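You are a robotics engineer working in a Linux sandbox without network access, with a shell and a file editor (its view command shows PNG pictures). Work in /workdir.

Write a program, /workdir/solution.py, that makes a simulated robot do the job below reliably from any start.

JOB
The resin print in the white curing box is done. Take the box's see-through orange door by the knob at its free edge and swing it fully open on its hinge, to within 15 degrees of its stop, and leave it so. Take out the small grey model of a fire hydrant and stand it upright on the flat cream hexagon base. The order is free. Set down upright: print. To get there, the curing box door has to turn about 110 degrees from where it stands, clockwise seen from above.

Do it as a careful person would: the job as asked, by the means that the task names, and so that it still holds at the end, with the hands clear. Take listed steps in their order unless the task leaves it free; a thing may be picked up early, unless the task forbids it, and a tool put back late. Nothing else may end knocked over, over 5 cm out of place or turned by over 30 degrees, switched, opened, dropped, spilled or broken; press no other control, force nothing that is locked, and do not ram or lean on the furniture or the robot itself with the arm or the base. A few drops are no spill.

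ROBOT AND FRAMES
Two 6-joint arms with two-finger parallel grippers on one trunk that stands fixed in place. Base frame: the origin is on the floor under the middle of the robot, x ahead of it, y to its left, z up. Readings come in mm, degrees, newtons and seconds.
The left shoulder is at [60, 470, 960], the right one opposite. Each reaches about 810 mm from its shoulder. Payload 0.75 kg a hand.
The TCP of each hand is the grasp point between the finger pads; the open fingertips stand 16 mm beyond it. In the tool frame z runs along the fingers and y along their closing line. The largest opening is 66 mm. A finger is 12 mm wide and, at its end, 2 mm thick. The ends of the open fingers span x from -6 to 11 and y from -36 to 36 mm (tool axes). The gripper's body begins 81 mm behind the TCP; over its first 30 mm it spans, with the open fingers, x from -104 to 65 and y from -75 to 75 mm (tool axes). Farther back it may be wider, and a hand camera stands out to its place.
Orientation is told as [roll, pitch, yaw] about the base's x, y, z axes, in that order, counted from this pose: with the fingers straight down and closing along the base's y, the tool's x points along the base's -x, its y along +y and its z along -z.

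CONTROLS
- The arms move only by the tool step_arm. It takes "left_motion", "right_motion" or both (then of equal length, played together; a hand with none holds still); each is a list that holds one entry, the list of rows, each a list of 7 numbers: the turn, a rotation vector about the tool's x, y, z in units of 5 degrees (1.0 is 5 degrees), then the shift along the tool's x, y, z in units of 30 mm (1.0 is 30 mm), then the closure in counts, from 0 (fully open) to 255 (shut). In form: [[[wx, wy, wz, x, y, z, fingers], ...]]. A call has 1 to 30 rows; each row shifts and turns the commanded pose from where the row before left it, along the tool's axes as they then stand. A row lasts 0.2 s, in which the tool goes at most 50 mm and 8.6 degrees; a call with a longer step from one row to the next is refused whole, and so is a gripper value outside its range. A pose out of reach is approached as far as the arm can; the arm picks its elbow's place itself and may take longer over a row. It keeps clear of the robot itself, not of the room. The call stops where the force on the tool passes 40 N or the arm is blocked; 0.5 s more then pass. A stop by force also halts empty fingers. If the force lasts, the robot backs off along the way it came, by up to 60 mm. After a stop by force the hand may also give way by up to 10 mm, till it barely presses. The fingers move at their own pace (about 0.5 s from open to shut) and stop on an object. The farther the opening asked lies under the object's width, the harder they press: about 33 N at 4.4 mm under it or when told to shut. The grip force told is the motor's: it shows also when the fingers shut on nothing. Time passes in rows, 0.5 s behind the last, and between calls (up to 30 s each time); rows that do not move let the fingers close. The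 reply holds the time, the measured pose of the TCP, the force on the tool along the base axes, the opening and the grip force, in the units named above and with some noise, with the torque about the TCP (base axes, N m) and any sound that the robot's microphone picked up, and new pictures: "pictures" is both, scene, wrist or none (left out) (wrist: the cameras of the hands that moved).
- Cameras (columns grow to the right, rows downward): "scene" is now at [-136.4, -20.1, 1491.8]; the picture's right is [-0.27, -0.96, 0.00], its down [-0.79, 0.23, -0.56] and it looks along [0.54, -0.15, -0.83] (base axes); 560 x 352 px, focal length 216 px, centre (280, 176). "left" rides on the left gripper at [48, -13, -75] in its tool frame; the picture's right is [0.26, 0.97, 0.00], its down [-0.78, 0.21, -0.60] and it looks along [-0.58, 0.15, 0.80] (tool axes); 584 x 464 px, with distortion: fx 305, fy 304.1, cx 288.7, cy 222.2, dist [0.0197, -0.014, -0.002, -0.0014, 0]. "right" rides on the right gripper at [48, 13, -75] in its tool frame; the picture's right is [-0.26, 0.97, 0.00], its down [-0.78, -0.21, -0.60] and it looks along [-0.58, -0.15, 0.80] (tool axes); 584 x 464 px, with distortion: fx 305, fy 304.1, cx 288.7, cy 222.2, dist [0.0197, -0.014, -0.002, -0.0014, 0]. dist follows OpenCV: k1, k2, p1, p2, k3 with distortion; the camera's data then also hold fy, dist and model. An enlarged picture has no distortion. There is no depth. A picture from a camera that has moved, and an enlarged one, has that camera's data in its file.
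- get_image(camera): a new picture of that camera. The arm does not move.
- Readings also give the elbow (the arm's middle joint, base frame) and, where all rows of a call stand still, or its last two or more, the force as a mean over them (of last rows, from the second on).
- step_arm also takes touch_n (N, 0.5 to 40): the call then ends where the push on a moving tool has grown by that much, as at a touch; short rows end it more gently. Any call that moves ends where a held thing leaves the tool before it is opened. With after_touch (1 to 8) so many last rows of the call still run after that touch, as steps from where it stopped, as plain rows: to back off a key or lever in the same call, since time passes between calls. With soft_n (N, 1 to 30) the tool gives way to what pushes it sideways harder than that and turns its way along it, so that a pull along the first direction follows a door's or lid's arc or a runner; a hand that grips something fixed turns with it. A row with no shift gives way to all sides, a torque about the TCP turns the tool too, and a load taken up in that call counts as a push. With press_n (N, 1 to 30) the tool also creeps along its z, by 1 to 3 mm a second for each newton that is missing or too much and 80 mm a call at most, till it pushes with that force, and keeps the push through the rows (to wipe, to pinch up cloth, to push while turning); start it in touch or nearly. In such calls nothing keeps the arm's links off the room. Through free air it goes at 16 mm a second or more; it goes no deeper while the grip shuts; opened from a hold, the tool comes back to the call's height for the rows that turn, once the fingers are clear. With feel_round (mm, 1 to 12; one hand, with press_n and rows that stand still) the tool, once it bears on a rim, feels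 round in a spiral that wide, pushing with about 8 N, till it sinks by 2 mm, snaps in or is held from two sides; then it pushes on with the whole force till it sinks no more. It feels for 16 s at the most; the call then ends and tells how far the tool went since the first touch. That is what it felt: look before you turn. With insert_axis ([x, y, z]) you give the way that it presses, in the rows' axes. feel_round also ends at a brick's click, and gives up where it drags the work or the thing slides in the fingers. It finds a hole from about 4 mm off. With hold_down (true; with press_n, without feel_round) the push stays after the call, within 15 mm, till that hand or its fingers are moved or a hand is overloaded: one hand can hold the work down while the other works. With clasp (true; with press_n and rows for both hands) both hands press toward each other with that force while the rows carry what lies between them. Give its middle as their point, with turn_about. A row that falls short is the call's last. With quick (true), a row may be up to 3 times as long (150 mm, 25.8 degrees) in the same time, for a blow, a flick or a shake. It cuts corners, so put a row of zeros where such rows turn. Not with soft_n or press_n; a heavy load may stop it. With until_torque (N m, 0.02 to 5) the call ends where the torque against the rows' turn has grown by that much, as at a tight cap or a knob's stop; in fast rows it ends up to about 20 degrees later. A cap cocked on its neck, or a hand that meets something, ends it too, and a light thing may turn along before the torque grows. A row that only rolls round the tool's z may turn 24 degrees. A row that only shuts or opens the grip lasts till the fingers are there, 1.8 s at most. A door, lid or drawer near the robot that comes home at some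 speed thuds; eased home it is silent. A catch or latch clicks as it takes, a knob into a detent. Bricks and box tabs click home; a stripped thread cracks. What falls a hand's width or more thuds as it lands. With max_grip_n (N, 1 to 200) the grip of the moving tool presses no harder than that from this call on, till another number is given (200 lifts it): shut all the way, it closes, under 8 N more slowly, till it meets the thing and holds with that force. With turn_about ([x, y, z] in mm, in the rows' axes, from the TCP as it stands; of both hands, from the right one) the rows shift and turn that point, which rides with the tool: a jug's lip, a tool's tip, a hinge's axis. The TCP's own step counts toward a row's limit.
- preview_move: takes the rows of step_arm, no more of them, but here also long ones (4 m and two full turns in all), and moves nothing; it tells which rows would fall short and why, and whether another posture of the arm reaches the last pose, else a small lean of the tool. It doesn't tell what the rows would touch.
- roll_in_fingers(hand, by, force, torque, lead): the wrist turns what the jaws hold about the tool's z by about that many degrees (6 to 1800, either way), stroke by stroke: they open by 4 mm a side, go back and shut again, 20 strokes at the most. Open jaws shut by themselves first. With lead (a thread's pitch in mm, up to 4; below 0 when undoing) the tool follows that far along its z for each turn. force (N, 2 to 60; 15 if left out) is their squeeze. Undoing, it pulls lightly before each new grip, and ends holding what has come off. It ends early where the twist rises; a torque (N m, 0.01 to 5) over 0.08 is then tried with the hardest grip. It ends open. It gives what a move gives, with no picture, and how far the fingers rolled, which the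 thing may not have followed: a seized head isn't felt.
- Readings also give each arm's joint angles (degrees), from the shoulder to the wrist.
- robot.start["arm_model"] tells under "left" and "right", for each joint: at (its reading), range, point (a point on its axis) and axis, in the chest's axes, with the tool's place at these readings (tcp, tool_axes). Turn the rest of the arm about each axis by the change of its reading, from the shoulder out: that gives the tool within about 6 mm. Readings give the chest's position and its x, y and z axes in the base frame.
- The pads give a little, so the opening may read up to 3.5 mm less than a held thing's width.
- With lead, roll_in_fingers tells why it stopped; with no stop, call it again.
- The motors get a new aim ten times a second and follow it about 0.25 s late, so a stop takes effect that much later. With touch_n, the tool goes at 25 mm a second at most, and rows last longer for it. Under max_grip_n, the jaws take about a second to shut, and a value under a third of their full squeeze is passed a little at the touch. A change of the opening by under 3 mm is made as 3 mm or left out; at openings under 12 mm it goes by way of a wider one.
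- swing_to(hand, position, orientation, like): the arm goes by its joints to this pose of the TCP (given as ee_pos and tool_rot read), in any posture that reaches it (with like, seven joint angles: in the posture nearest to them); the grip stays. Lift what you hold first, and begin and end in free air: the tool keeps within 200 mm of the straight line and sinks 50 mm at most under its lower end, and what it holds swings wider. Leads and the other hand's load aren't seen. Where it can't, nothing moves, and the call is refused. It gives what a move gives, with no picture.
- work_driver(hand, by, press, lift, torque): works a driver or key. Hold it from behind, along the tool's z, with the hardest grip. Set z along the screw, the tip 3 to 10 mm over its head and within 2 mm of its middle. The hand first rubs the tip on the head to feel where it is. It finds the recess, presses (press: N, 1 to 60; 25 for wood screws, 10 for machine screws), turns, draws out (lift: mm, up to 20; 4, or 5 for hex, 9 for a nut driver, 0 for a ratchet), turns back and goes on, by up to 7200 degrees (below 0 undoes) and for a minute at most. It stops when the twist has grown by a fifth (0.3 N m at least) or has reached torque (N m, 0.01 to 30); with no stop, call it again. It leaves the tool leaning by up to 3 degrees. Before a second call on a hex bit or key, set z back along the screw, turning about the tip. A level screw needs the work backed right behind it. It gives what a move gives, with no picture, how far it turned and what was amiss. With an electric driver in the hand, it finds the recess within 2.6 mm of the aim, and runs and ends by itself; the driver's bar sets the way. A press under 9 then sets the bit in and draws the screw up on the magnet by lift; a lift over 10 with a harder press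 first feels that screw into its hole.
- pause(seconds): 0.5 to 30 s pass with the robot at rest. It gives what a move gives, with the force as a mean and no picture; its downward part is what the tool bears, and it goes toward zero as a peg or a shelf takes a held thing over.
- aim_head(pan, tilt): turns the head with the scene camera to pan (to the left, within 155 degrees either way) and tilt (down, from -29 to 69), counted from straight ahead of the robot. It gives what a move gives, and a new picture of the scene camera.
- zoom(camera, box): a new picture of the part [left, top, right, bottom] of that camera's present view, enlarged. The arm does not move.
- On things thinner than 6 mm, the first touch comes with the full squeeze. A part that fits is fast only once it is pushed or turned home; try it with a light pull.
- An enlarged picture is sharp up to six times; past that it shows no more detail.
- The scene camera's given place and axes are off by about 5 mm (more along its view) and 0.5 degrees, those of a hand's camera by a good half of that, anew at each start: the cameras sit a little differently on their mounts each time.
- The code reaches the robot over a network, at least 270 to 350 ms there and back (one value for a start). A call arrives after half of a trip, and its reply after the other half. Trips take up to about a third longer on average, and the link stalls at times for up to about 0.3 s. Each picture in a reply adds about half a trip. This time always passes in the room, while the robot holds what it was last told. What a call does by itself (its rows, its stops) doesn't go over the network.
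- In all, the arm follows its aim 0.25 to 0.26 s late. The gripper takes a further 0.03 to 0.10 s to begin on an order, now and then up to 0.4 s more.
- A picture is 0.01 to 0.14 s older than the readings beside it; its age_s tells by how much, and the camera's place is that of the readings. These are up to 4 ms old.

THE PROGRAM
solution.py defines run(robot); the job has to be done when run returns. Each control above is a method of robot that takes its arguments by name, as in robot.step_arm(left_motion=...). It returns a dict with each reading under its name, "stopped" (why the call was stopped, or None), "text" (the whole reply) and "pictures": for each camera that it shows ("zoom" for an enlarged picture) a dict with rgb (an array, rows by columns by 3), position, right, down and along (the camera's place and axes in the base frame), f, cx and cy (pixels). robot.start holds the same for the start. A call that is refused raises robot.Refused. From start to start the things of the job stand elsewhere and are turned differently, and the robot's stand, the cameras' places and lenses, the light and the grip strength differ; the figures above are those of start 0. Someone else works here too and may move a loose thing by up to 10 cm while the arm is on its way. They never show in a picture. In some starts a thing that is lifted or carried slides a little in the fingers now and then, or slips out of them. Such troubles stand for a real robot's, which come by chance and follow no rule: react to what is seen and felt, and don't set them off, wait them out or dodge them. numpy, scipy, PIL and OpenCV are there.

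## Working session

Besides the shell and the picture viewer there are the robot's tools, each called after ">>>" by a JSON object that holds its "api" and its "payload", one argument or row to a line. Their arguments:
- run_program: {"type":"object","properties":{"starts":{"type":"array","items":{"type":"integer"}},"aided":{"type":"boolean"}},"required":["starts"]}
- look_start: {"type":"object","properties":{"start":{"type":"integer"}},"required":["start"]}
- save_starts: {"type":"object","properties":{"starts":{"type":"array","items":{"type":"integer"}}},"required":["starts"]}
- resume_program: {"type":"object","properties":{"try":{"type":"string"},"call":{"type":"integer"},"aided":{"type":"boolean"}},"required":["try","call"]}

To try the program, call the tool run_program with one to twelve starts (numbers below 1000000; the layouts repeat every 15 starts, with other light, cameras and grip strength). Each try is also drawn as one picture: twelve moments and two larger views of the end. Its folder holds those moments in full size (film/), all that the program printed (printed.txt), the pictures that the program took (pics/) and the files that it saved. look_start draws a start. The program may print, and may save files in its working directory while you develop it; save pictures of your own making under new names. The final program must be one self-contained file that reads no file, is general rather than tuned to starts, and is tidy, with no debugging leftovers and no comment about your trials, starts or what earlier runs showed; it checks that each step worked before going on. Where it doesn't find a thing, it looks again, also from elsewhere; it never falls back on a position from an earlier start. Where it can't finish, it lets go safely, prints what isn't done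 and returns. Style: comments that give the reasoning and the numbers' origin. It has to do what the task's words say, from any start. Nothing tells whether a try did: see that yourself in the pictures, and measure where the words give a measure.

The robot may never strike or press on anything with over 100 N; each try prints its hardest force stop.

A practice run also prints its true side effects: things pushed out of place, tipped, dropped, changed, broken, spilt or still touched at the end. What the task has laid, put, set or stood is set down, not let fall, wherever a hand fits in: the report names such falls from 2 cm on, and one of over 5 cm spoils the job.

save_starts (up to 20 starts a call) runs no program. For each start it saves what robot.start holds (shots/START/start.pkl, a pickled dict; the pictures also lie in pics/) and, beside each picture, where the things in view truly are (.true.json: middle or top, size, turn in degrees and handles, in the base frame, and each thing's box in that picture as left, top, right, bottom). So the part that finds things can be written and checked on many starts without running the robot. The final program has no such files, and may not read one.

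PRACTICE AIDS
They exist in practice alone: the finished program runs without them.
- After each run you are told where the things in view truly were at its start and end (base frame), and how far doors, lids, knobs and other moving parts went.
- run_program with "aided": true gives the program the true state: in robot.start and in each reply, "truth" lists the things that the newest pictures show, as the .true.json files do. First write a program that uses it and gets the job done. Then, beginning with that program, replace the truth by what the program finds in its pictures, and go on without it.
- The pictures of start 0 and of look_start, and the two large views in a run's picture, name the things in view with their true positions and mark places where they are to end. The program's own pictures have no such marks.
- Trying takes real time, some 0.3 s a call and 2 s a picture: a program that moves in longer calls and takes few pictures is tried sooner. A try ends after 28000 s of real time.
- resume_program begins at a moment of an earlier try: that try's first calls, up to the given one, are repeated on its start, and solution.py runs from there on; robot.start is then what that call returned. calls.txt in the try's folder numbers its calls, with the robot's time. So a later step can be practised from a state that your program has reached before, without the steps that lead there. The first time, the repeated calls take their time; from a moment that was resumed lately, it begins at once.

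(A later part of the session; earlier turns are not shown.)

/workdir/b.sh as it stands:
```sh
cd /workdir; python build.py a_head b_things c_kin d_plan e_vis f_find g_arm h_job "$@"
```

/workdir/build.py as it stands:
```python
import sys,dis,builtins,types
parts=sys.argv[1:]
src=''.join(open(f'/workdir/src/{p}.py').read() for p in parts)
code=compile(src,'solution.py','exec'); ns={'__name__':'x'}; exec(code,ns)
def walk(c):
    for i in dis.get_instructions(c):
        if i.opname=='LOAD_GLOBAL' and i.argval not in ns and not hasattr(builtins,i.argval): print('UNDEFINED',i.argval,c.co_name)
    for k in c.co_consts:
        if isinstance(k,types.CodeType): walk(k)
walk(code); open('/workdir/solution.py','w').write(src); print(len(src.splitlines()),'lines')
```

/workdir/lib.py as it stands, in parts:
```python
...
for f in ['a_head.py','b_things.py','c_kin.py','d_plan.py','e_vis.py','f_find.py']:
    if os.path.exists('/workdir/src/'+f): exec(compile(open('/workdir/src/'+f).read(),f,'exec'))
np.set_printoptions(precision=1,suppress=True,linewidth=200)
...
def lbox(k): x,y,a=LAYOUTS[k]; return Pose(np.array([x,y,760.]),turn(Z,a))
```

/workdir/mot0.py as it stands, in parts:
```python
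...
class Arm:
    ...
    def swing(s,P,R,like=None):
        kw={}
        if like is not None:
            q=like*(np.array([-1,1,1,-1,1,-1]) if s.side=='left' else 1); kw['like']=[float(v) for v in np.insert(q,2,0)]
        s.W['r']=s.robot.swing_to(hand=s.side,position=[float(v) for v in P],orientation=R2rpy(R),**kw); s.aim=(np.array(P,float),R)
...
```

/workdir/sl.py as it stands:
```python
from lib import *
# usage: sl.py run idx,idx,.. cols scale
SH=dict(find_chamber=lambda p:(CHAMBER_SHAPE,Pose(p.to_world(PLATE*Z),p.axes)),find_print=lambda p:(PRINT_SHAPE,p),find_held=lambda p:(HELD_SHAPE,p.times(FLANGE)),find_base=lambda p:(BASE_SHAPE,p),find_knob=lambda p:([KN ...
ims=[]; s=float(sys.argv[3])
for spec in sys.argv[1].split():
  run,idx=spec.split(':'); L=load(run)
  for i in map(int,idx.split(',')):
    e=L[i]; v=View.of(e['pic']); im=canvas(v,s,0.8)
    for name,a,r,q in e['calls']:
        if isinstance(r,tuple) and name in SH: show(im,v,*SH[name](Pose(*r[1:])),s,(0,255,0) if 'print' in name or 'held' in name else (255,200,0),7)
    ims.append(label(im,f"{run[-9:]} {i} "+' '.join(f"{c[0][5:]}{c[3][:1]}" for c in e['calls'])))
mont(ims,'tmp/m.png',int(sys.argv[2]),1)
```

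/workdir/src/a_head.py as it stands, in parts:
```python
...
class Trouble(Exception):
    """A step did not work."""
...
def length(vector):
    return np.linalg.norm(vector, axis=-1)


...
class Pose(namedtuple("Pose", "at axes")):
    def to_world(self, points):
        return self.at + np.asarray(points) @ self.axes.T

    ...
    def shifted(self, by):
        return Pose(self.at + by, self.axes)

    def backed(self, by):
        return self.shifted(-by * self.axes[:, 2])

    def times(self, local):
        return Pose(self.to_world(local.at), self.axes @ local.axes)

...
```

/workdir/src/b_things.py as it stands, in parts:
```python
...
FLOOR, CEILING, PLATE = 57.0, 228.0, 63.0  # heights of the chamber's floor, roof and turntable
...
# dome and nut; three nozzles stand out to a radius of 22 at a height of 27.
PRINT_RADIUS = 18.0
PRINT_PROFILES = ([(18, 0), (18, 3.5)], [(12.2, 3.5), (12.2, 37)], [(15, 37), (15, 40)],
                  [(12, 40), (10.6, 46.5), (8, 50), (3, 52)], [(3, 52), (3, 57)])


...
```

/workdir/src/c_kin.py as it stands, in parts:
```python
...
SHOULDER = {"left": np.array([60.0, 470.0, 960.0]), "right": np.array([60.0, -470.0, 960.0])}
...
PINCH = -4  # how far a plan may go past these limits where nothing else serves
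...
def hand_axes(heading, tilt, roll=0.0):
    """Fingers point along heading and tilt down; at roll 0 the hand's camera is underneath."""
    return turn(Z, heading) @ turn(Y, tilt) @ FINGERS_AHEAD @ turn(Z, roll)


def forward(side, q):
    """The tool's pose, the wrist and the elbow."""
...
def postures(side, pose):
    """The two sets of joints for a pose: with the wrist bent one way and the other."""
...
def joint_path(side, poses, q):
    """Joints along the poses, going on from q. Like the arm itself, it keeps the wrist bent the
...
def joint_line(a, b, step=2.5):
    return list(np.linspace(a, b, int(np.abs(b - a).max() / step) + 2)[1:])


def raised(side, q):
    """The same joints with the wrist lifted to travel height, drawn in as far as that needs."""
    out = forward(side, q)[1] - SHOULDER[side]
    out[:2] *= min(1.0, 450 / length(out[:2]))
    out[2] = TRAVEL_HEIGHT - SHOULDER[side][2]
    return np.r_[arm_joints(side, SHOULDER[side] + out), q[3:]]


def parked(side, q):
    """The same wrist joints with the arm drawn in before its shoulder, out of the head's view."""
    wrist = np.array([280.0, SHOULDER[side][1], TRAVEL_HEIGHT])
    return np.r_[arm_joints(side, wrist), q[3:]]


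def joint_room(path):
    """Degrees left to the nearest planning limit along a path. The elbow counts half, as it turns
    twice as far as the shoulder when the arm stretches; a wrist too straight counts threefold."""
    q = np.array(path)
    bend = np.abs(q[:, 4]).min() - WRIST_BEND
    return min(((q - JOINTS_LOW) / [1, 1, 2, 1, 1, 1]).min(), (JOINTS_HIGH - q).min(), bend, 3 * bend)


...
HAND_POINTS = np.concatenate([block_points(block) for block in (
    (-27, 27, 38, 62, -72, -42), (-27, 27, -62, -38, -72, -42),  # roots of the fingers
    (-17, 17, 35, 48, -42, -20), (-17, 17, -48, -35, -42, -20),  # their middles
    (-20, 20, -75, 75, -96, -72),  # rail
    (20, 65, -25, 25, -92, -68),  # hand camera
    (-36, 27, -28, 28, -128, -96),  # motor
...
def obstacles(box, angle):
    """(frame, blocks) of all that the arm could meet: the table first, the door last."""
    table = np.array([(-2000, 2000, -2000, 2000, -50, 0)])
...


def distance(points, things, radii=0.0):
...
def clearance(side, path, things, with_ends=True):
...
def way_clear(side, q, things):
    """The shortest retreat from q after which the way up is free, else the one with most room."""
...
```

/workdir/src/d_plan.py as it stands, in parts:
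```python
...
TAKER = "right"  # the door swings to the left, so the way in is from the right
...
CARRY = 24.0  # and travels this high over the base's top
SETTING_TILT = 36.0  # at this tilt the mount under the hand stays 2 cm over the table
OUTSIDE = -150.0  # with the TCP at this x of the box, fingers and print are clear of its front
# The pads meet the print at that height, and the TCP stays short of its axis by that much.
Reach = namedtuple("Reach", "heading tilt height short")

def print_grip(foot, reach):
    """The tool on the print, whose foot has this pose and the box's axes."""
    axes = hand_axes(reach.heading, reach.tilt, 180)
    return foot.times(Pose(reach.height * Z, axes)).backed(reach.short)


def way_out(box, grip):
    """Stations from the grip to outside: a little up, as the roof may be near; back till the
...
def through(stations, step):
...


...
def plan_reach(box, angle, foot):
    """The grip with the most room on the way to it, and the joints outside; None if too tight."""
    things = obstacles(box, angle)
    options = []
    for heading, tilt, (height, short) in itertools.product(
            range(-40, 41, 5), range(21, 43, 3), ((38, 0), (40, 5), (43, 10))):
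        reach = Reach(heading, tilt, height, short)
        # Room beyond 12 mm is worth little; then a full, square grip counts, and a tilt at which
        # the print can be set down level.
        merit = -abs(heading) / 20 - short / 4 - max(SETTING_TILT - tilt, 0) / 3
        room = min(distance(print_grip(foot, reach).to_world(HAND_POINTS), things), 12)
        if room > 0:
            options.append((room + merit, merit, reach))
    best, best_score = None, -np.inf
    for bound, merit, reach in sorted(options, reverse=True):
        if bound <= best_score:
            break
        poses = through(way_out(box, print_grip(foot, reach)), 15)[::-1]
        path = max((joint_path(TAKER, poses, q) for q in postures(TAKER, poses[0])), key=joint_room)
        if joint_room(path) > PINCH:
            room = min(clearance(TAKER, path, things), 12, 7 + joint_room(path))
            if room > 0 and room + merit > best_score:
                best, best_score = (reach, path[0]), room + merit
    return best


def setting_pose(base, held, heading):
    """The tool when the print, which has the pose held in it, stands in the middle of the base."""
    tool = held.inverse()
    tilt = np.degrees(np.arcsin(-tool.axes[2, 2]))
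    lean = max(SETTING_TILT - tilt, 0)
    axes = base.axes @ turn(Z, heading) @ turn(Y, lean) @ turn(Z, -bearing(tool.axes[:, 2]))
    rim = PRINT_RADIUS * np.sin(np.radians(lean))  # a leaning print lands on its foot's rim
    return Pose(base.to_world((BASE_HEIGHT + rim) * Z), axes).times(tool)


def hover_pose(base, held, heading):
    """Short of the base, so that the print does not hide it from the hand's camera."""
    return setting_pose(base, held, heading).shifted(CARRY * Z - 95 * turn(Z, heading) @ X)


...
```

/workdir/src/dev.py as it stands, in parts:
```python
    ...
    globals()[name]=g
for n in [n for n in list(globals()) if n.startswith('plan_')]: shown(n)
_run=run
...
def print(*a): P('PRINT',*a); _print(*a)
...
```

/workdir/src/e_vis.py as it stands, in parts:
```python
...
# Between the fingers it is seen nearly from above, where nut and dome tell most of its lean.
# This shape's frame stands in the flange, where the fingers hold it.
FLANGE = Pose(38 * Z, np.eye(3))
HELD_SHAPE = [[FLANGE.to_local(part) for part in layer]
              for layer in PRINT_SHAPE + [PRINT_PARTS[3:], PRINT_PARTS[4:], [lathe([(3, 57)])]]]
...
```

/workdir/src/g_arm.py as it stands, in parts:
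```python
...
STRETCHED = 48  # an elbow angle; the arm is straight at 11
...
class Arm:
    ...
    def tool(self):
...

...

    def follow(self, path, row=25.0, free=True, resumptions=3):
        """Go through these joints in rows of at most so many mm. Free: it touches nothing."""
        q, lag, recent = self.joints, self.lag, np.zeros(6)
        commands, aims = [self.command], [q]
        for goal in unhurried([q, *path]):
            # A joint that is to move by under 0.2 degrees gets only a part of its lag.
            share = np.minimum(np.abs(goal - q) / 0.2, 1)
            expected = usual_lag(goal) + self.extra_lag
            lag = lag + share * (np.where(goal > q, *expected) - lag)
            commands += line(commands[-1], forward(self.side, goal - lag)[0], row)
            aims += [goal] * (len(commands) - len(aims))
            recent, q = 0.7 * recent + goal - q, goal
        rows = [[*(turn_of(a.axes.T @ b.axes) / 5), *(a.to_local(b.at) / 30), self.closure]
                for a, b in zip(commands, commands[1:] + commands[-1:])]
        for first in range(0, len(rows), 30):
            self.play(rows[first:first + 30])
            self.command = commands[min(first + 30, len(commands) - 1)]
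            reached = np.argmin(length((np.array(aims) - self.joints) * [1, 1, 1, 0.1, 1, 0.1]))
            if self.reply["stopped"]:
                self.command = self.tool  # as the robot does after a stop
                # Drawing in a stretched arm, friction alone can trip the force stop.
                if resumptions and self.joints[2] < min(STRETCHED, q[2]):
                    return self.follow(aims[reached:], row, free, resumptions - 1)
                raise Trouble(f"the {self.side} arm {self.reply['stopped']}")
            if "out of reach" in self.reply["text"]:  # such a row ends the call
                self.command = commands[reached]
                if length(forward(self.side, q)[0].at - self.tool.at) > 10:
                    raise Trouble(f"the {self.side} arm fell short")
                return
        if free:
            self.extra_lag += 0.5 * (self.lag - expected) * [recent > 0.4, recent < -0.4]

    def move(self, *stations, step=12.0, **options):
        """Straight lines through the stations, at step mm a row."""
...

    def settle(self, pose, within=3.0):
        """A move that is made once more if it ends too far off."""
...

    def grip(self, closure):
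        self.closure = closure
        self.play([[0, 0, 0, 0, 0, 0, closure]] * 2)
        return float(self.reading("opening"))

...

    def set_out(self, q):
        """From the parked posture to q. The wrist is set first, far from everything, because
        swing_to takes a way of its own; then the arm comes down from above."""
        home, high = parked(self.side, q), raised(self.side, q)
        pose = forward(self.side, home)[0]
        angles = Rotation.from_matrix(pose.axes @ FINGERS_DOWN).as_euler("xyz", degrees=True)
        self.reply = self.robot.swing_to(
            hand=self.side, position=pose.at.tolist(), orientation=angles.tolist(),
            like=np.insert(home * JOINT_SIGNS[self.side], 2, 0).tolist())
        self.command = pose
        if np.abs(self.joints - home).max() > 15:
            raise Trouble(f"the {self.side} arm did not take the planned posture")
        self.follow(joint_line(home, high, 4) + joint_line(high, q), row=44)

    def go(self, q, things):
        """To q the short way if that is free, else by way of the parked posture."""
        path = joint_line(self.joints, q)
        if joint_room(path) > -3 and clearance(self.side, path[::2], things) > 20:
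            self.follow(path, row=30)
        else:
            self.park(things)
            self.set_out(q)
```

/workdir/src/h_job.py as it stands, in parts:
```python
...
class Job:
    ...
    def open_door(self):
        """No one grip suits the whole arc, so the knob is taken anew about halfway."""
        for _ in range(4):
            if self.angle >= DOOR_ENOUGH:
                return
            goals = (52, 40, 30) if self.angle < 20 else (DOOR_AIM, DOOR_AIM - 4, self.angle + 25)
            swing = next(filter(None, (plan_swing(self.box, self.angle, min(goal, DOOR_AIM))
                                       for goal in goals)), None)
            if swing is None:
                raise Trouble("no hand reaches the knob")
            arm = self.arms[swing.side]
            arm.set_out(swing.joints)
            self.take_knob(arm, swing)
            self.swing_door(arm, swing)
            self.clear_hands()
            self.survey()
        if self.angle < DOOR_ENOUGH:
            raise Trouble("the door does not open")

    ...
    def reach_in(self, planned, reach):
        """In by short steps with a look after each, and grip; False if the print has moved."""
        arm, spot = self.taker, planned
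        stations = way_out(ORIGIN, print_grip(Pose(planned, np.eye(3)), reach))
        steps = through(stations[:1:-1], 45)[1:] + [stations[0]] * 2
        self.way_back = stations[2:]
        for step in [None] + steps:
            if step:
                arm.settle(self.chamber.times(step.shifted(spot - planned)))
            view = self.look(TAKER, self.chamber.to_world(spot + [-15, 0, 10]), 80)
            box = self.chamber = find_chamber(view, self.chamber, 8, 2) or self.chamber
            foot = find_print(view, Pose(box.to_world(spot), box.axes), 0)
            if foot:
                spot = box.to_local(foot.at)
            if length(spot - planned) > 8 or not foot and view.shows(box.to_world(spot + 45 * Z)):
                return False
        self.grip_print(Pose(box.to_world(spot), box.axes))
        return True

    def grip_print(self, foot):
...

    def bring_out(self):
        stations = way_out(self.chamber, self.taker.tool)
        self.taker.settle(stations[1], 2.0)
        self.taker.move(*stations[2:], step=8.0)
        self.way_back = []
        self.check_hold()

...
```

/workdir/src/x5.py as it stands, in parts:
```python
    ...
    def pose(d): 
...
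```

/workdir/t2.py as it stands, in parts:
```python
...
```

```bash
cd /workdir; cat > ed.py <<'E'
def sub(f,a,b,n=1):
    f='/workdir/src/'+f+'.py'; s=open(f).read(); assert s.count(a)>=1,(f,a); open(f,'w').write(s.replace(a,b,n))
def between(f,a,b,new):
    f='/workdir/src/'+f+'.py'; s=open(f).read(); i=s.index(a); j=s.index(b,i) if b else len(s); open(f,'w').write(s[:i]+new+s[j:])
E
python - <<'E'
from ed import *
sub('b_things',"PRINT_RADIUS = 18.0\n","PRINT_RADIUS = 18.0\n# The pads take it by the side nozzles: the widest place, so it can slide 8 mm and still be held.\nGRIP = Pose(26 * Z, np.eye(3))\n")
sub('e_vis',"""# This shape's frame stands in the flange, where the fingers hold it.
FLANGE = Pose(38 * Z, np.eye(3))
HELD_SHAPE = [[FLANGE.to_local""","""# This shape's frame stands where the fingers hold it.
HELD_SHAPE = [[GRIP.to_local""")
sub('f_find','FLANGE','GRIP',9)
sub('d_plan',"SETTING_TILT = 36.0","SETTING_TILT = 41.0")
sub('d_plan',"""# The pads meet the print at that height, and the TCP stays short of its axis by that much.
Reach = namedtuple("Reach", "heading tilt height short")""","""Reach = namedtuple("Reach", "heading tilt short")  # the TCP stays so far short of the print's axis""")
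sub('d_plan',"""    axes = hand_axes(reach.heading, reach.tilt, 180)
    return foot.times(Pose(reach.height * Z, axes)).backed(reach.short)""","""    return foot.times(Pose(GRIP.at, hand_axes(reach.heading, reach.tilt, 180))).backed(reach.short)""")
between('d_plan',"    for heading, tilt, (height","def setting_pose",'''    for reach in itertools.starmap(Reach, itertools.product(range(-40, 41, 5), range(21, 46, 3), (0, 5, 9))):
        # Room beyond 12 mm is worth little; then a full, square grip counts, and a tilt at which
        # the print can be set down level.
        merit = -abs(reach.heading) / 20 - reach.short / 4 - max(SETTING_TILT - reach.tilt, 0) / 4
        room = min(distance(print_grip(foot, reach).to_world(HAND_POINTS), things), 12)
        if room > 0:
            options.append((room + merit, merit, reach))
    best, best_score = None, -np.inf
    for bound, merit, reach in sorted(options, reverse=True):
        if bound <= best_score:
            break
        poses = through(way_out(box, print_grip(foot, reach)), 15)[::-1]
        path = max((joint_path(TAKER, poses, q) for q in postures(TAKER, poses[0])), key=joint_room)
        cramp = max(5 - joint_room(path), 0)
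        if joint_room(path) > PINCH and bound - cramp > best_score:
            room = min(clearance(TAKER, path, things), 12)
            if room > 0 and room + merit - cramp > best_score:
                best, best_score = (reach, path[0]), room + merit - cramp
    return best


''')
sub('d_plan',"- 95 * turn","- 110 * turn")
# arm
between('g_arm',"    def follow(","        for goal in unh",'''    def follow(self, path, row=25.0, free=True, trust=1.0, resumptions=3):
        """Go through these joints in rows of at most so many mm. Free: it touches nothing.
        Trust is the share of a change in lag that is allowed for."""
        q, first_lag, recent = self.joints, self.lag, np.zeros(6)
        commands, aims, lag = [self.command], [q], first_lag
''')
sub('g_arm',"""            lag = lag + share * (np.where(goal > q, *expected) - lag)
""","""            lag = lag + share * (trust * np.where(goal > q, *expected) + (1 - trust) * first_lag - lag)
""")
sub('g_arm',"""                self.command = self.tool  # as the robot does after a stop
""","""                # After a stop the motors just bear the arm's weight where it is.
                self.command = forward(self.side, self.joints - expected.mean(0))[0]
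""")
sub('g_arm',"row, free, resumptions - 1)","row, free, trust, resumptions - 1)")
sub('g_arm',"""        if free:
            self.extra_lag += 0.5 * (self.lag - expected) * [recent > 0.4, recent < -0.4]
""","""        if free and trust == 1 and q[2] > STRETCHED:
            self.extra_lag += 0.5 * (self.lag - expected) * [recent > 0.4, recent < -0.4]
""")
sub('g_arm',"""    def grip(""","""    def creep_up(self, pose):
        \"\"\"A small rise, which the shoulder's lag could make threefold: approached from below.\"\"\"
        for _ in range(6):
            self.move(pose, trust=0.55)
            if self.tool.at[2] > pose.at[2] - 2:
                return

    def grip(""")
sub('g_arm',"""    def set_out(self, q):
        \"\"\"From the parked posture to q. The wrist is set first, far from everything, because
        swing_to takes a way of its own; then the arm comes down from above.\"\"\"
        home, high = parked(self.side, q), raised(self.side, q)
""","""    def set_out(self, q, things):
        \"\"\"From the parked posture to q, the way that it would leave. The wrist is set first, far
        from everything, because swing_to takes a way of its own.\"\"\"
        path = way_clear(self.side, q, things)[::-1]
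        home, high = parked(self.side, path[0]), raised(self.side, path[0])
""")
sub('g_arm',"joint_line(high, q), row=44)","joint_line(high, path[0]) + path[1:] + [q], row=44)")
sub('g_arm',"            self.set_out(q)","            self.set_out(q, things)")
sub('h_job',"arm.set_out(swing.joints)","arm.set_out(swing.joints, obstacles(self.box, self.angle))")
sub('h_job',"self.taker.settle(stations[1], 2.0)","self.taker.creep_up(stations[1])")
sub('h_job',"arm.settle(self.chamber.times(step.shifted(spot - planned)))","arm.settle(within_reach(self.chamber.times(step.shifted(spot - planned))))")
sub('h_job',"""        self.grip_print(Pose(box.to_world(spot), box.axes))
""","""        if length(box.to_world(spot + GRIP.at) - arm.tool.at) > 14:  # the fingertips reach 16
            raise Trouble("the fingers do not get to the print")
        self.grip_print(Pose(box.to_world(spot), box.axes))
""")
sub('d_plan',"def setting_pose",'''def within_reach(pose):
    """The pose, drawn level towards the shoulder till that joint is a degree inside its range.
    Beyond, the robot would change the command without telling."""
    inward = (SHOULDER[TAKER] - pose.at) * [1, 1, 0]
    for by in range(30):
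        nearer = pose.shifted(inward * by / length(inward))
        _, shoulder, elbow = postures(TAKER, nearer)[0][:3]
        if shoulder < 68.5 and elbow > 28:
            break
    return nearer


def setting_pose''')
sub('dev',"for n in [n for n in list(globals()) if n.startswith('plan_')]","for n in [n for n in list(globals()) if n.startswith('plan_') and n!='plan_peek']")
E
sed -i 's/FLANGE/GRIP/g' sl.py t7.py; sh b.sh dev; python t2.py 7,0,11
```

```text
1222 lines
layout 7
   (-50, 0) (5, 42, 9) [ 53  58  17  23 158] jr 3 cl 12.4 0.3
   (-5, 54) None 0.3
   (10, 36) (15, 21, 9) [67 42 81 18 92] jr -3 cl 1.3 0.4
   (18, 18) (5, 24, 9) [ 68  39  41  10 136] jr -4 cl 5.0 0.5
   (20, 0) None 0.5
   (18, -18) None 0.5
   (10, -36) None 0.4
   (-5, -54) None 0.3
   (35, 0) None 0.4
   (50, 0) None 0.4
layout 0
   (-50, 0) (-5, 30, 0) [  44   84 -132   11  -43] jr 5 cl 12.6 0.3
   (-5, 54) (35, 36, 9) [ 57  53  56  36 107] jr 7 cl 1.6 0.4
   (10, 36) (25, 33, 5) [ 57  54  58  26 109] jr 7 cl 4.8 0.7
   (18, 18) (15, 36, 5) [ 57  52  36  21 137] jr 6 cl 3.4 1.0
   (20, 0) (-5, 33, 0) [  58   54  -34   14 -142] jr 2 cl 6.7 0.6
   (18, -18) (-15, 33, 0) [  59   52  -52   22 -119] jr 5 cl 4.2 0.8
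   (10, -36) (-25, 33, 5) [  58   53  -60   30 -106] jr 6 cl 4.5 0.6
   (-5, -54) (-35, 36, 9) [  58   51  -56   41 -104] jr 6 cl 1.6 0.4
   (35, 0) (-5, 33, 9) [  59   50  -29   16 -147] jr 2 cl 4.5 0.6
   (50, 0) None 0.5
layout 11
   (-50, 0) (0, 45, 5) [  53   57  -46   47 -106] jr 10 cl 14.0 0.3
   (-5, 54) (30, 27, 9) [ 56  62 -87  12 -86] jr 6 cl 0.9 0.4
   (10, 36) (25, 33, 5) [  58   54  -50   20 -122] jr 6 cl 4.8 0.6
   (18, 18) (10, 36, 5) [  62   43  -49   37 -115] jr 2 cl 5.8 1.0
   (20, 0) (5, 36, 5) [  61   45  -52   40 -109] jr 3 cl 1.7 1.1
   (18, -18) (-10, 33, 9) [ 67  35 -58  56 -98] jr -3 cl 3.0 0.6
   (10, -36) None 0.4
   (-5, -54) None 0.3
   (35, 0) (5, 33, 5) [  64   40  -55   40 -108] jr 0 cl 1.7 0.6
   (50, 0) None 0.4
```

```bash
cd /workdir; sh b.sh dev; grep -n "^def plan_reach" -A28 src/d_plan.py; cat > t9.py <<'E'
from lib import *
box=lbox(7); things=obstacles(box,104)
for p in [(20,0),(18,-18)]:
  for h in (26,32,38):
    foot=Pose(box.to_world([*p,PLATE+h-26]),box.axes); out=[]
    for reach in itertools.starmap(Reach,itertools.product(range(-25,16,5),range(15,34,3),(9,12))):
        poses=through(way_out(box,print_grip(foot,reach)),15)[::-1]
        path=max((joint_path(TAKER,poses,q) for q in postures(TAKER,poses[0])),key=joint_room)
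        if joint_room(path)>-9: out.append((round(joint_room(path),1),round(clearance(TAKER,path,things),1),tuple(reach),np.round(path[-1][1:]).astype(int).tolist(),round(np.abs(np.array(path)[:,4]).min())))
    print(p,h)
    for o in sorted([o for o in out if o[1]>0],reverse=True)[:4]: print('   ',*o)
E
python t9.py
```

```text
1222 lines
82:def plan_reach(box, angle, foot):
83-    """The grip with the most room on the way to it, and the joints outside; None if too tight."""
84-    things = obstacles(box, angle)
85-    options = []
86-    for reach in itertools.starmap(Reach, itertools.product(range(-40, 41, 5), range(21, 46, 3), (0, 5, 9))):
87-        # Room beyond 12 mm is worth little; then a full, square grip counts, and a tilt at which
88-        # the print can be set down level.
89-        merit = -abs(reach.heading) / 20 - reach.short / 4 - max(SETTING_TILT - reach.tilt, 0) / 4
90-        room = min(distance(print_grip(foot, reach).to_world(HAND_POINTS), things), 12)
91-        if room > 0:
92-            options.append((room + merit, merit, reach))
93-    best, best_score = None, -np.inf
94-    for bound, merit, reach in sorted(options, reverse=True):
95-        if bound <= best_score:
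96-            break
97-        poses = through(way_out(box, print_grip(foot, reach)), 15)[::-1]
98-        path = max((joint_path(TAKER, poses, q) for q in postures(TAKER, poses[0])), key=joint_room)
99-        cramp = max(5 - joint_room(path), 0)
100-        if joint_room(path) > PINCH and bound - cramp > best_score:
101-            room = min(clearance(TAKER, path, things), 12)
102-            if room > 0 and room + merit - cramp > best_score:
103-                best, best_score = (reach, path[0]), room + merit - cramp
104-    return best
105-
106-
107-def within_reach(pose):
108-    """The pose, drawn level towards the shoulder till that joint is a degree inside its range.
109-    Beyond, the robot would change the command without telling."""
110-    inward = (SHOULDER[TAKER] - pose.at) * [1, 1, 0]
(20, 0) 26
    -7.2 6.4 (-5, 27, 12) [68, 36, -16, 14, -163] 4
    -7.4 6.4 (-5, 24, 12) [67, 40, -28, 8, -151] 4
    -7.4 5.3 (-5, 24, 9) [68, 37, -25, 9, -154] 4
    -7.7 6.4 (-5, 27, 9) [69, 33, -15, 15, -164] 3
(20, 0) 32
    -7.2 6.4 (-5, 24, 12) [66, 40, -26, 9, -152] 4
    -7.2 5.7 (-5, 24, 9) [68, 38, -23, 10, -155] 4
    -7.5 0.8 (5, 30, 9) [71, 26, 19, 24, 158] 7
    -7.8 6.4 (-5, 30, 12) [69, 31, -10, 20, -168] 3
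(20, 0) 38
    -3.3 0.3 (5, 27, 12) [67, 35, 29, 17, 148] 7
    -5.1 1.0 (5, 30, 12) [69, 29, 20, 23, 157] 7
    -6.9 6.4 (-5, 24, 12) [66, 40, -25, 9, -154] 4
    -6.9 6.4 (-5, 24, 9) [67, 38, -22, 10, -156] 4
(18, -18) 26
    -2.9 2.8 (-10, 21, 12) [67, 42, -76, 9, -101] 9
    -3.0 2.3 (-10, 18, 12) [67, 44, -108, 9, -69] 9
    -3.2 2.9 (-10, 24, 12) [67, 39, -48, 11, -129] 9
    -4.0 2.8 (-10, 27, 12) [68, 36, -31, 16, -146] 9
(18, -18) 32
    -2.2 2.8 (-10, 21, 12) [66, 42, -73, 9, -104] 9
    -2.2 2.3 (-10, 18, 12) [66, 44, -106, 9, -71] 9
    -2.6 2.9 (-10, 24, 12) [67, 40, -46, 12, -131] 9
    -3.3 1.9 (-10, 21, 9) [67, 40, -67, 9, -110] 9
(18, -18) 38
    -1.5 2.8 (-10, 21, 12) [66, 43, -70, 9, -107] 9
    -1.5 2.3 (-10, 18, 12) [66, 45, -103, 9, -74] 9
    -1.9 3.1 (-10, 24, 12) [66, 40, -44, 12, -133] 9
    -2.6 2.4 (-10, 21, 9) [67, 41, -64, 9, -113] 9
```

```bash
cd /workdir && ls && wc -l src/* && cat src/a_head* src/b_things* src/c_kin*
```

```text
an1.py
an10.py
an11.py
an12.py
an2.py
an3.py
an4.py
an5.py
an6.py
an7.py
an8.py
an9.py
b.sh
build.py
dev.txt
ed.py
ev.sh
lib.py
lib0.py
mont.py
mot0.py
pics
runs
shots
showlog.py
sl.py
solution.py
src
start0
t1.py
t2.py
t3.py
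t4.py
t5.py
t6.py
t7.py
t8.py
t9.py
tmp
vis0.py
   70 src/a_head.py
   33 src/b_things.py
  172 src/c_kin.py
  153 src/d_plan.py
   63 src/dev.py
  181 src/e_vis.py
  112 src/f_find.py
  147 src/g_arm.py
  291 src/h_job.py
   57 src/x1.py
   21 src/x2.py
   12 src/x3.py
   14 src/x4.py
   11 src/x5.py
 1337 total
"""Open the curing box by its knob and stand the hydrant print on the hexagon base.

The head camera finds the things and checks each result; it is good to about 1 cm. The hands lie
up to 2 cm from where they are read, so every grasp and the setting down are aimed by the hand's
own camera. All things are found by fitting the outline of their known shape to a picture.
Lengths are in mm, angles in degrees, forces in N.
"""
import itertools
from collections import namedtuple

import cv2
import numpy as np
from scipy.ndimage import map_coordinates
from scipy.spatial.transform import Rotation

X, Y, Z = np.eye(3)


class Trouble(Exception):
    """A step did not work."""


def turn(axis, degrees):
    """Rotation matrix about a unit axis."""
    x, y, z = axis
    k = np.array([[0, -z, y], [z, 0, -x], [-y, x, 0]])
    a = np.radians(degrees)
    return np.eye(3) + np.sin(a) * k + (1 - np.cos(a)) * k @ k


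def turn_by(vector):
    return Rotation.from_rotvec(vector, degrees=True).as_matrix()


def turn_of(matrix):
    return Rotation.from_matrix(matrix).as_rotvec(degrees=True)


def wrap(degrees):
    return (degrees + 180) % 360 - 180


def bearing(vector):
    return np.degrees(np.arctan2(vector[1], vector[0]))


def length(vector):
    return np.linalg.norm(vector, axis=-1)


# A rigid placement: origin, and axes as columns.
class Pose(namedtuple("Pose", "at axes")):
    def to_world(self, points):
        return self.at + np.asarray(points) @ self.axes.T

    def to_local(self, points):
        return (np.asarray(points) - self.at) @ self.axes

    def shifted(self, by):
        return Pose(self.at + by, self.axes)

    def backed(self, by):
        return self.shifted(-by * self.axes[:, 2])

    def times(self, local):
        return Pose(self.to_world(local.at), self.axes @ local.axes)

    def inverse(self):
        return Pose(-self.at @ self.axes, self.axes.T)


# ---------------------------------------------------------------------------------------------
# The things' shapes, measured in enlarged pictures.
# The box's frame stands on the table under its middle; x points in through the door, y to the
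# hinge's side. The door's frame has the same axes when shut and stands on the hinge's line.
# ---------------------------------------------------------------------------------------------
BOX_HALF, BOX_HEIGHT = 100.0, 235.0
FLOOR, CEILING, PLATE = 57.0, 228.0, 63.0  # heights of the chamber's floor, roof and turntable
PLATE_RADIUS = 75.0
HINGE = np.array([-104.0, 99.0, 0.0])
KNOB = np.array([-22.0, -177.0, 145.0])  # middle of the knob's head, door frame
DOOR_STOP = 110.0
# Blocks as (x from, x to, y from, y to, z from, z to).
BOX_BLOCKS = np.array([
    (-101, 100, -100, 100, 0, FLOOR), (-100, 100, -100, 100, CEILING, BOX_HEIGHT),
    (-98, 100, -99, -92, 0, BOX_HEIGHT), (-98, 100, 92, 99, 0, BOX_HEIGHT),
    (92, 100, -100, 100, 0, BOX_HEIGHT), (-72, 72, -60, 60, 0, PLATE),
    (-99, -84, -92, -79, 102, 130),  # the catch
    (-104, -100, -72, -48, 21, 45)])  # the start key
DOOR_BLOCKS = np.array([(-2, 2, -205, 0, FLOOR, BOX_HEIGHT), (-27, 0, -188, -166, 134, 156)])
BASE_HEIGHT, BASE_RADIUS = 14.0, 42.0  # the hexagon; its frame stands on the table too
# The print's frame stands in the middle of its foot. (radius, height) of foot, barrel, flange,
# dome and nut; three nozzles stand out to a radius of 22 at a height of 27.
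PRINT_RADIUS = 18.0
# The pads take it by the side nozzles: the widest place, so it can slide 8 mm and still be held.
GRIP = Pose(26 * Z, np.eye(3))
PRINT_PROFILES = ([(18, 0), (18, 3.5)], [(12.2, 3.5), (12.2, 37)], [(15, 37), (15, 40)],
                  [(12, 40), (10.6, 46.5), (8, 50), (3, 52)], [(3, 52), (3, 57)])


def door_pose(box, angle):
    return box.times(Pose(HINGE, turn(Z, -angle)))


# ---------------------------------------------------------------------------------------------
# The arm's kinematics, from robot.start["arm_model"]. Joints: waist, shoulder, elbow, forearm
# roll, wrist pitch, wrist roll, all counted as on the right arm.
# ---------------------------------------------------------------------------------------------
SHOULDER = {"left": np.array([60.0, 470.0, 960.0]), "right": np.array([60.0, -470.0, 960.0])}
JOINT_SIGNS = {"left": np.array([-1, 1, 1, -1, 1, -1]), "right": np.ones(6)}
UPPER_ARM, UPPER_ARM_LEAN, FOREARM, HAND = 305.85, 11.23, 300.0, 199.7
FINGERS_AHEAD = np.array([[0.0, 0, 1], [0, 1, 0], [-1, 0, 0]])  # tool axes, pointing along x
FINGERS_DOWN = np.diag([-1.0, 1, -1])  # tool axes at a reading of [0, 0, 0]
# Plans keep 6 to 10 degrees inside the joints' ranges, which leaves room to correct by sight. The
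# elbow stays well bent: on a stretched arm friction alone reads nearly as a 40 N force stop.
JOINTS_LOW = np.array([-100, -95, 38, -165, -96, -165])
JOINTS_HIGH = np.array([100, 64, 168, 165, 117, 165])
WRIST_BEND = 6  # a straighter wrist has to spin its forearm for small turns of the hand
PINCH = -4  # how far a plan may go past these limits where nothing else serves
TRAVEL_HEIGHT = 1270  # a wrist this high keeps the hand, 216 mm long, over a box on a table


def hand_axes(heading, tilt, roll=0.0):
    """Fingers point along heading and tilt down; at roll 0 the hand's camera is underneath."""
    return turn(Z, heading) @ turn(Y, tilt) @ FINGERS_AHEAD @ turn(Z, roll)


def forward(side, q):
    """The tool's pose, the wrist and the elbow."""
    plane = turn(Z, q[0])
    elbow = SHOULDER[side] + plane @ turn(Y, q[1] + UPPER_ARM_LEAN) @ Z * UPPER_ARM
    forearm = plane @ turn(Y, q[1] + q[2] - 90)
    wrist = elbow + forearm[:, 0] * FOREARM
    axes = forearm @ turn(X, q[3]) @ turn(Y, q[4]) @ turn(X, q[5]) @ FINGERS_AHEAD
    return Pose(wrist + axes[:, 2] * HAND, axes), wrist, elbow


def arm_joints(side, wrist):
    """Waist, shoulder and elbow for a place of the wrist; out of reach, the arm is stretched."""
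    w = wrist - SHOULDER[side]
    d = length(w)
    rise = np.degrees(np.arcsin(w[2] / d))
    upper, fore = (np.degrees(np.arccos(np.clip((a * a + d * d - b * b) / (2 * a * d), -1, 1)))
                   for a, b in ((UPPER_ARM, FOREARM), (FOREARM, UPPER_ARM)))
    return np.array([bearing(w), 90 - rise - upper - UPPER_ARM_LEAN, upper + fore + UPPER_ARM_LEAN])


def postures(side, pose):
    """The two sets of joints for a pose: with the wrist bent one way and the other."""
    arm = arm_joints(side, pose.at - pose.axes[:, 2] * HAND)
    m = (turn(Z, arm[0]) @ turn(Y, arm[1] + arm[2] - 90)).T @ pose.axes @ FINGERS_AHEAD.T
    a, b, c = np.degrees([np.arctan2(m[1, 0], -m[2, 0]), np.arccos(np.clip(m[0, 0], -1, 1)),
                          np.arctan2(m[0, 1], m[0, 2])])
    return np.r_[arm, a, b, c], np.r_[arm, wrap(a + 180), -b, wrap(c + 180)]


def joint_path(side, poses, q):
    """Joints along the poses, going on from q. Like the arm itself, it keeps the wrist bent the
    same way and makes no jump: the rolls may leave their range."""
    path = []
    for pose in poses:
        q = q + wrap(postures(side, pose)[int(q[4] < 0)] - q)
        path.append(q)
    return path


def line(a, b, step=10.0):
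    """Poses on the straight way from a to b, without a; a degree counts as 5.5 mm."""
    spin = turn_of(a.axes.T @ b.axes)
    n = int(max(length(b.at - a.at), 5.5 * length(spin)) / step) + 1
    return [Pose(a.at + (b.at - a.at) * k / n, a.axes @ turn_by(spin * k / n))
            for k in range(1, n + 1)]


def joint_line(a, b, step=2.5):
    return list(np.linspace(a, b, int(np.abs(b - a).max() / step) + 2)[1:])


def raised(side, q):
    """The same joints with the wrist lifted to travel height, drawn in as far as that needs."""
    out = forward(side, q)[1] - SHOULDER[side]
    out[:2] *= min(1.0, 450 / length(out[:2]))
    out[2] = TRAVEL_HEIGHT - SHOULDER[side][2]
    return np.r_[arm_joints(side, SHOULDER[side] + out), q[3:]]


def parked(side, q):
    """The same wrist joints with the arm drawn in before its shoulder, out of the head's view."""
    wrist = np.array([280.0, SHOULDER[side][1], TRAVEL_HEIGHT])
    return np.r_[arm_joints(side, wrist), q[3:]]


def joint_room(path):
    """Degrees left to the nearest planning limit along a path. The elbow counts half, as it turns
    twice as far as the shoulder when the arm stretches; a wrist too straight counts threefold."""
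    q = np.array(path)
    bend = np.abs(q[:, 4]).min() - WRIST_BEND
    return min(((q - JOINTS_LOW) / [1, 1, 2, 1, 1, 1]).min(), (JOINTS_HIGH - q).min(), bend, 3 * bend)


# ---------------------------------------------------------------------------------------------
# Clearance between the arm and the things.
# ---------------------------------------------------------------------------------------------
def block_points(block, spacing=10.0):
    """Points on the faces of a block."""
    ends = np.reshape(block, (3, 2))
    sides = [np.linspace(a, b, int(np.ceil((b - a) / spacing)) + 1) for a, b in ends]
    points = np.array(list(itertools.product(*sides)))
    return points[(points[..., None] == ends).any((1, 2))]


# The open hand in the tool's frame, measured in side views of it. The fingers' ends are kept
# apart, as they have to come close to what they take.
HAND_POINTS = np.concatenate([block_points(block) for block in (
    (-27, 27, 38, 62, -72, -42), (-27, 27, -62, -38, -72, -42),  # roots of the fingers
    (-17, 17, 35, 48, -42, -20), (-17, 17, -48, -35, -42, -20),  # their middles
    (-20, 20, -75, 75, -96, -72),  # rail
    (20, 65, -25, 25, -92, -68),  # hand camera
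    (-36, 27, -28, 28, -128, -96),  # motor
    (-85, -36, -22, 22, -134, -104), (-108, -85, -22, 22, -120, -94))])  # mount on the far side
FINGER_ENDS = np.concatenate([block_points((-6, 11, y, y, -10, 16)) for y in (-36, 36)])
# The link before the wrist roll, from the wrist on. Its motor stands out on one side, and whether
# that side is under the box's roof depends on the roll.
LINK_POINTS = np.concatenate([block_points(block) for block in (
    (-25, 20, -27, 27, -15, 72), (-44, 12, -15, 15, 40, 72))])
FOREARM_RADII = np.array([30, 40] + [45] * 8)  # at ten places from the wrist to the elbow
PLATFORM = np.array([(-400, 180, -700, 700, 0, 835)])  # the slab that the arms stand on
ORIGIN = Pose(np.zeros(3), np.eye(3))


def obstacles(box, angle):
    """(frame, blocks) of all that the arm could meet: the table first, the door last."""
    table = np.array([(-2000, 2000, -2000, 2000, -50, 0)])
    return [(box, table), (ORIGIN, PLATFORM), (box, BOX_BLOCKS), (door_pose(box, angle), DOOR_BLOCKS)]


def distance(points, things, radii=0.0):
    """From the nearest of the points, or of balls round them, to the nearest block."""
    nearest = np.inf
    for frame, blocks in things:
        p = frame.to_local(points)[:, None]
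        outside = np.maximum(np.maximum(blocks[:, 0::2] - p, p - blocks[:, 1::2]), 0)
        nearest = min(nearest, (length(outside).min(1) - radii).min())
    return nearest


def clearance(side, path, things, with_ends=True):
    points = np.r_[HAND_POINTS, FINGER_ENDS] if with_ends else HAND_POINTS
    hand, forearm = [], []
    for q in path:
        tool, wrist, elbow = forward(side, q)
        link = Pose(wrist, tool.axes @ turn(Z, -q[5]))
        hand += [tool.to_world(points), link.to_world(LINK_POINTS)]
        forearm.append(np.linspace(wrist, elbow, len(FOREARM_RADII)))
    return min(distance(np.concatenate(hand), things),
               distance(np.concatenate(forearm), things, np.tile(FOREARM_RADII, len(path))))


def way_up(side, q):
    """Sparse joints from q to the parked posture, for checking the way that Arm.park takes."""
    high = raised(side, q)
    return joint_line(q, high) + joint_line(high, parked(side, q), 8)


def way_clear(side, q, things):
    """The shortest retreat from q after which the way up is free, else the one with most room."""
    tool, options = forward(side, q)[0], []
    for back, up in ((0, 0), (50, 0), (100, 0), (50, 100), (100, 100), (150, 0), (150, 100)):
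        path = joint_path(side, line(tool, tool.backed(back).shifted(up * Z), 20), q)
        if joint_room(path) > min(joint_room([q]), 0) - 5:
            options.append((clearance(side, path[3:] + way_up(side, path[-1]), things), path))
            if options[-1][0] > 25:
                break
    return max(options, key=lambda option: option[0])[1]
```

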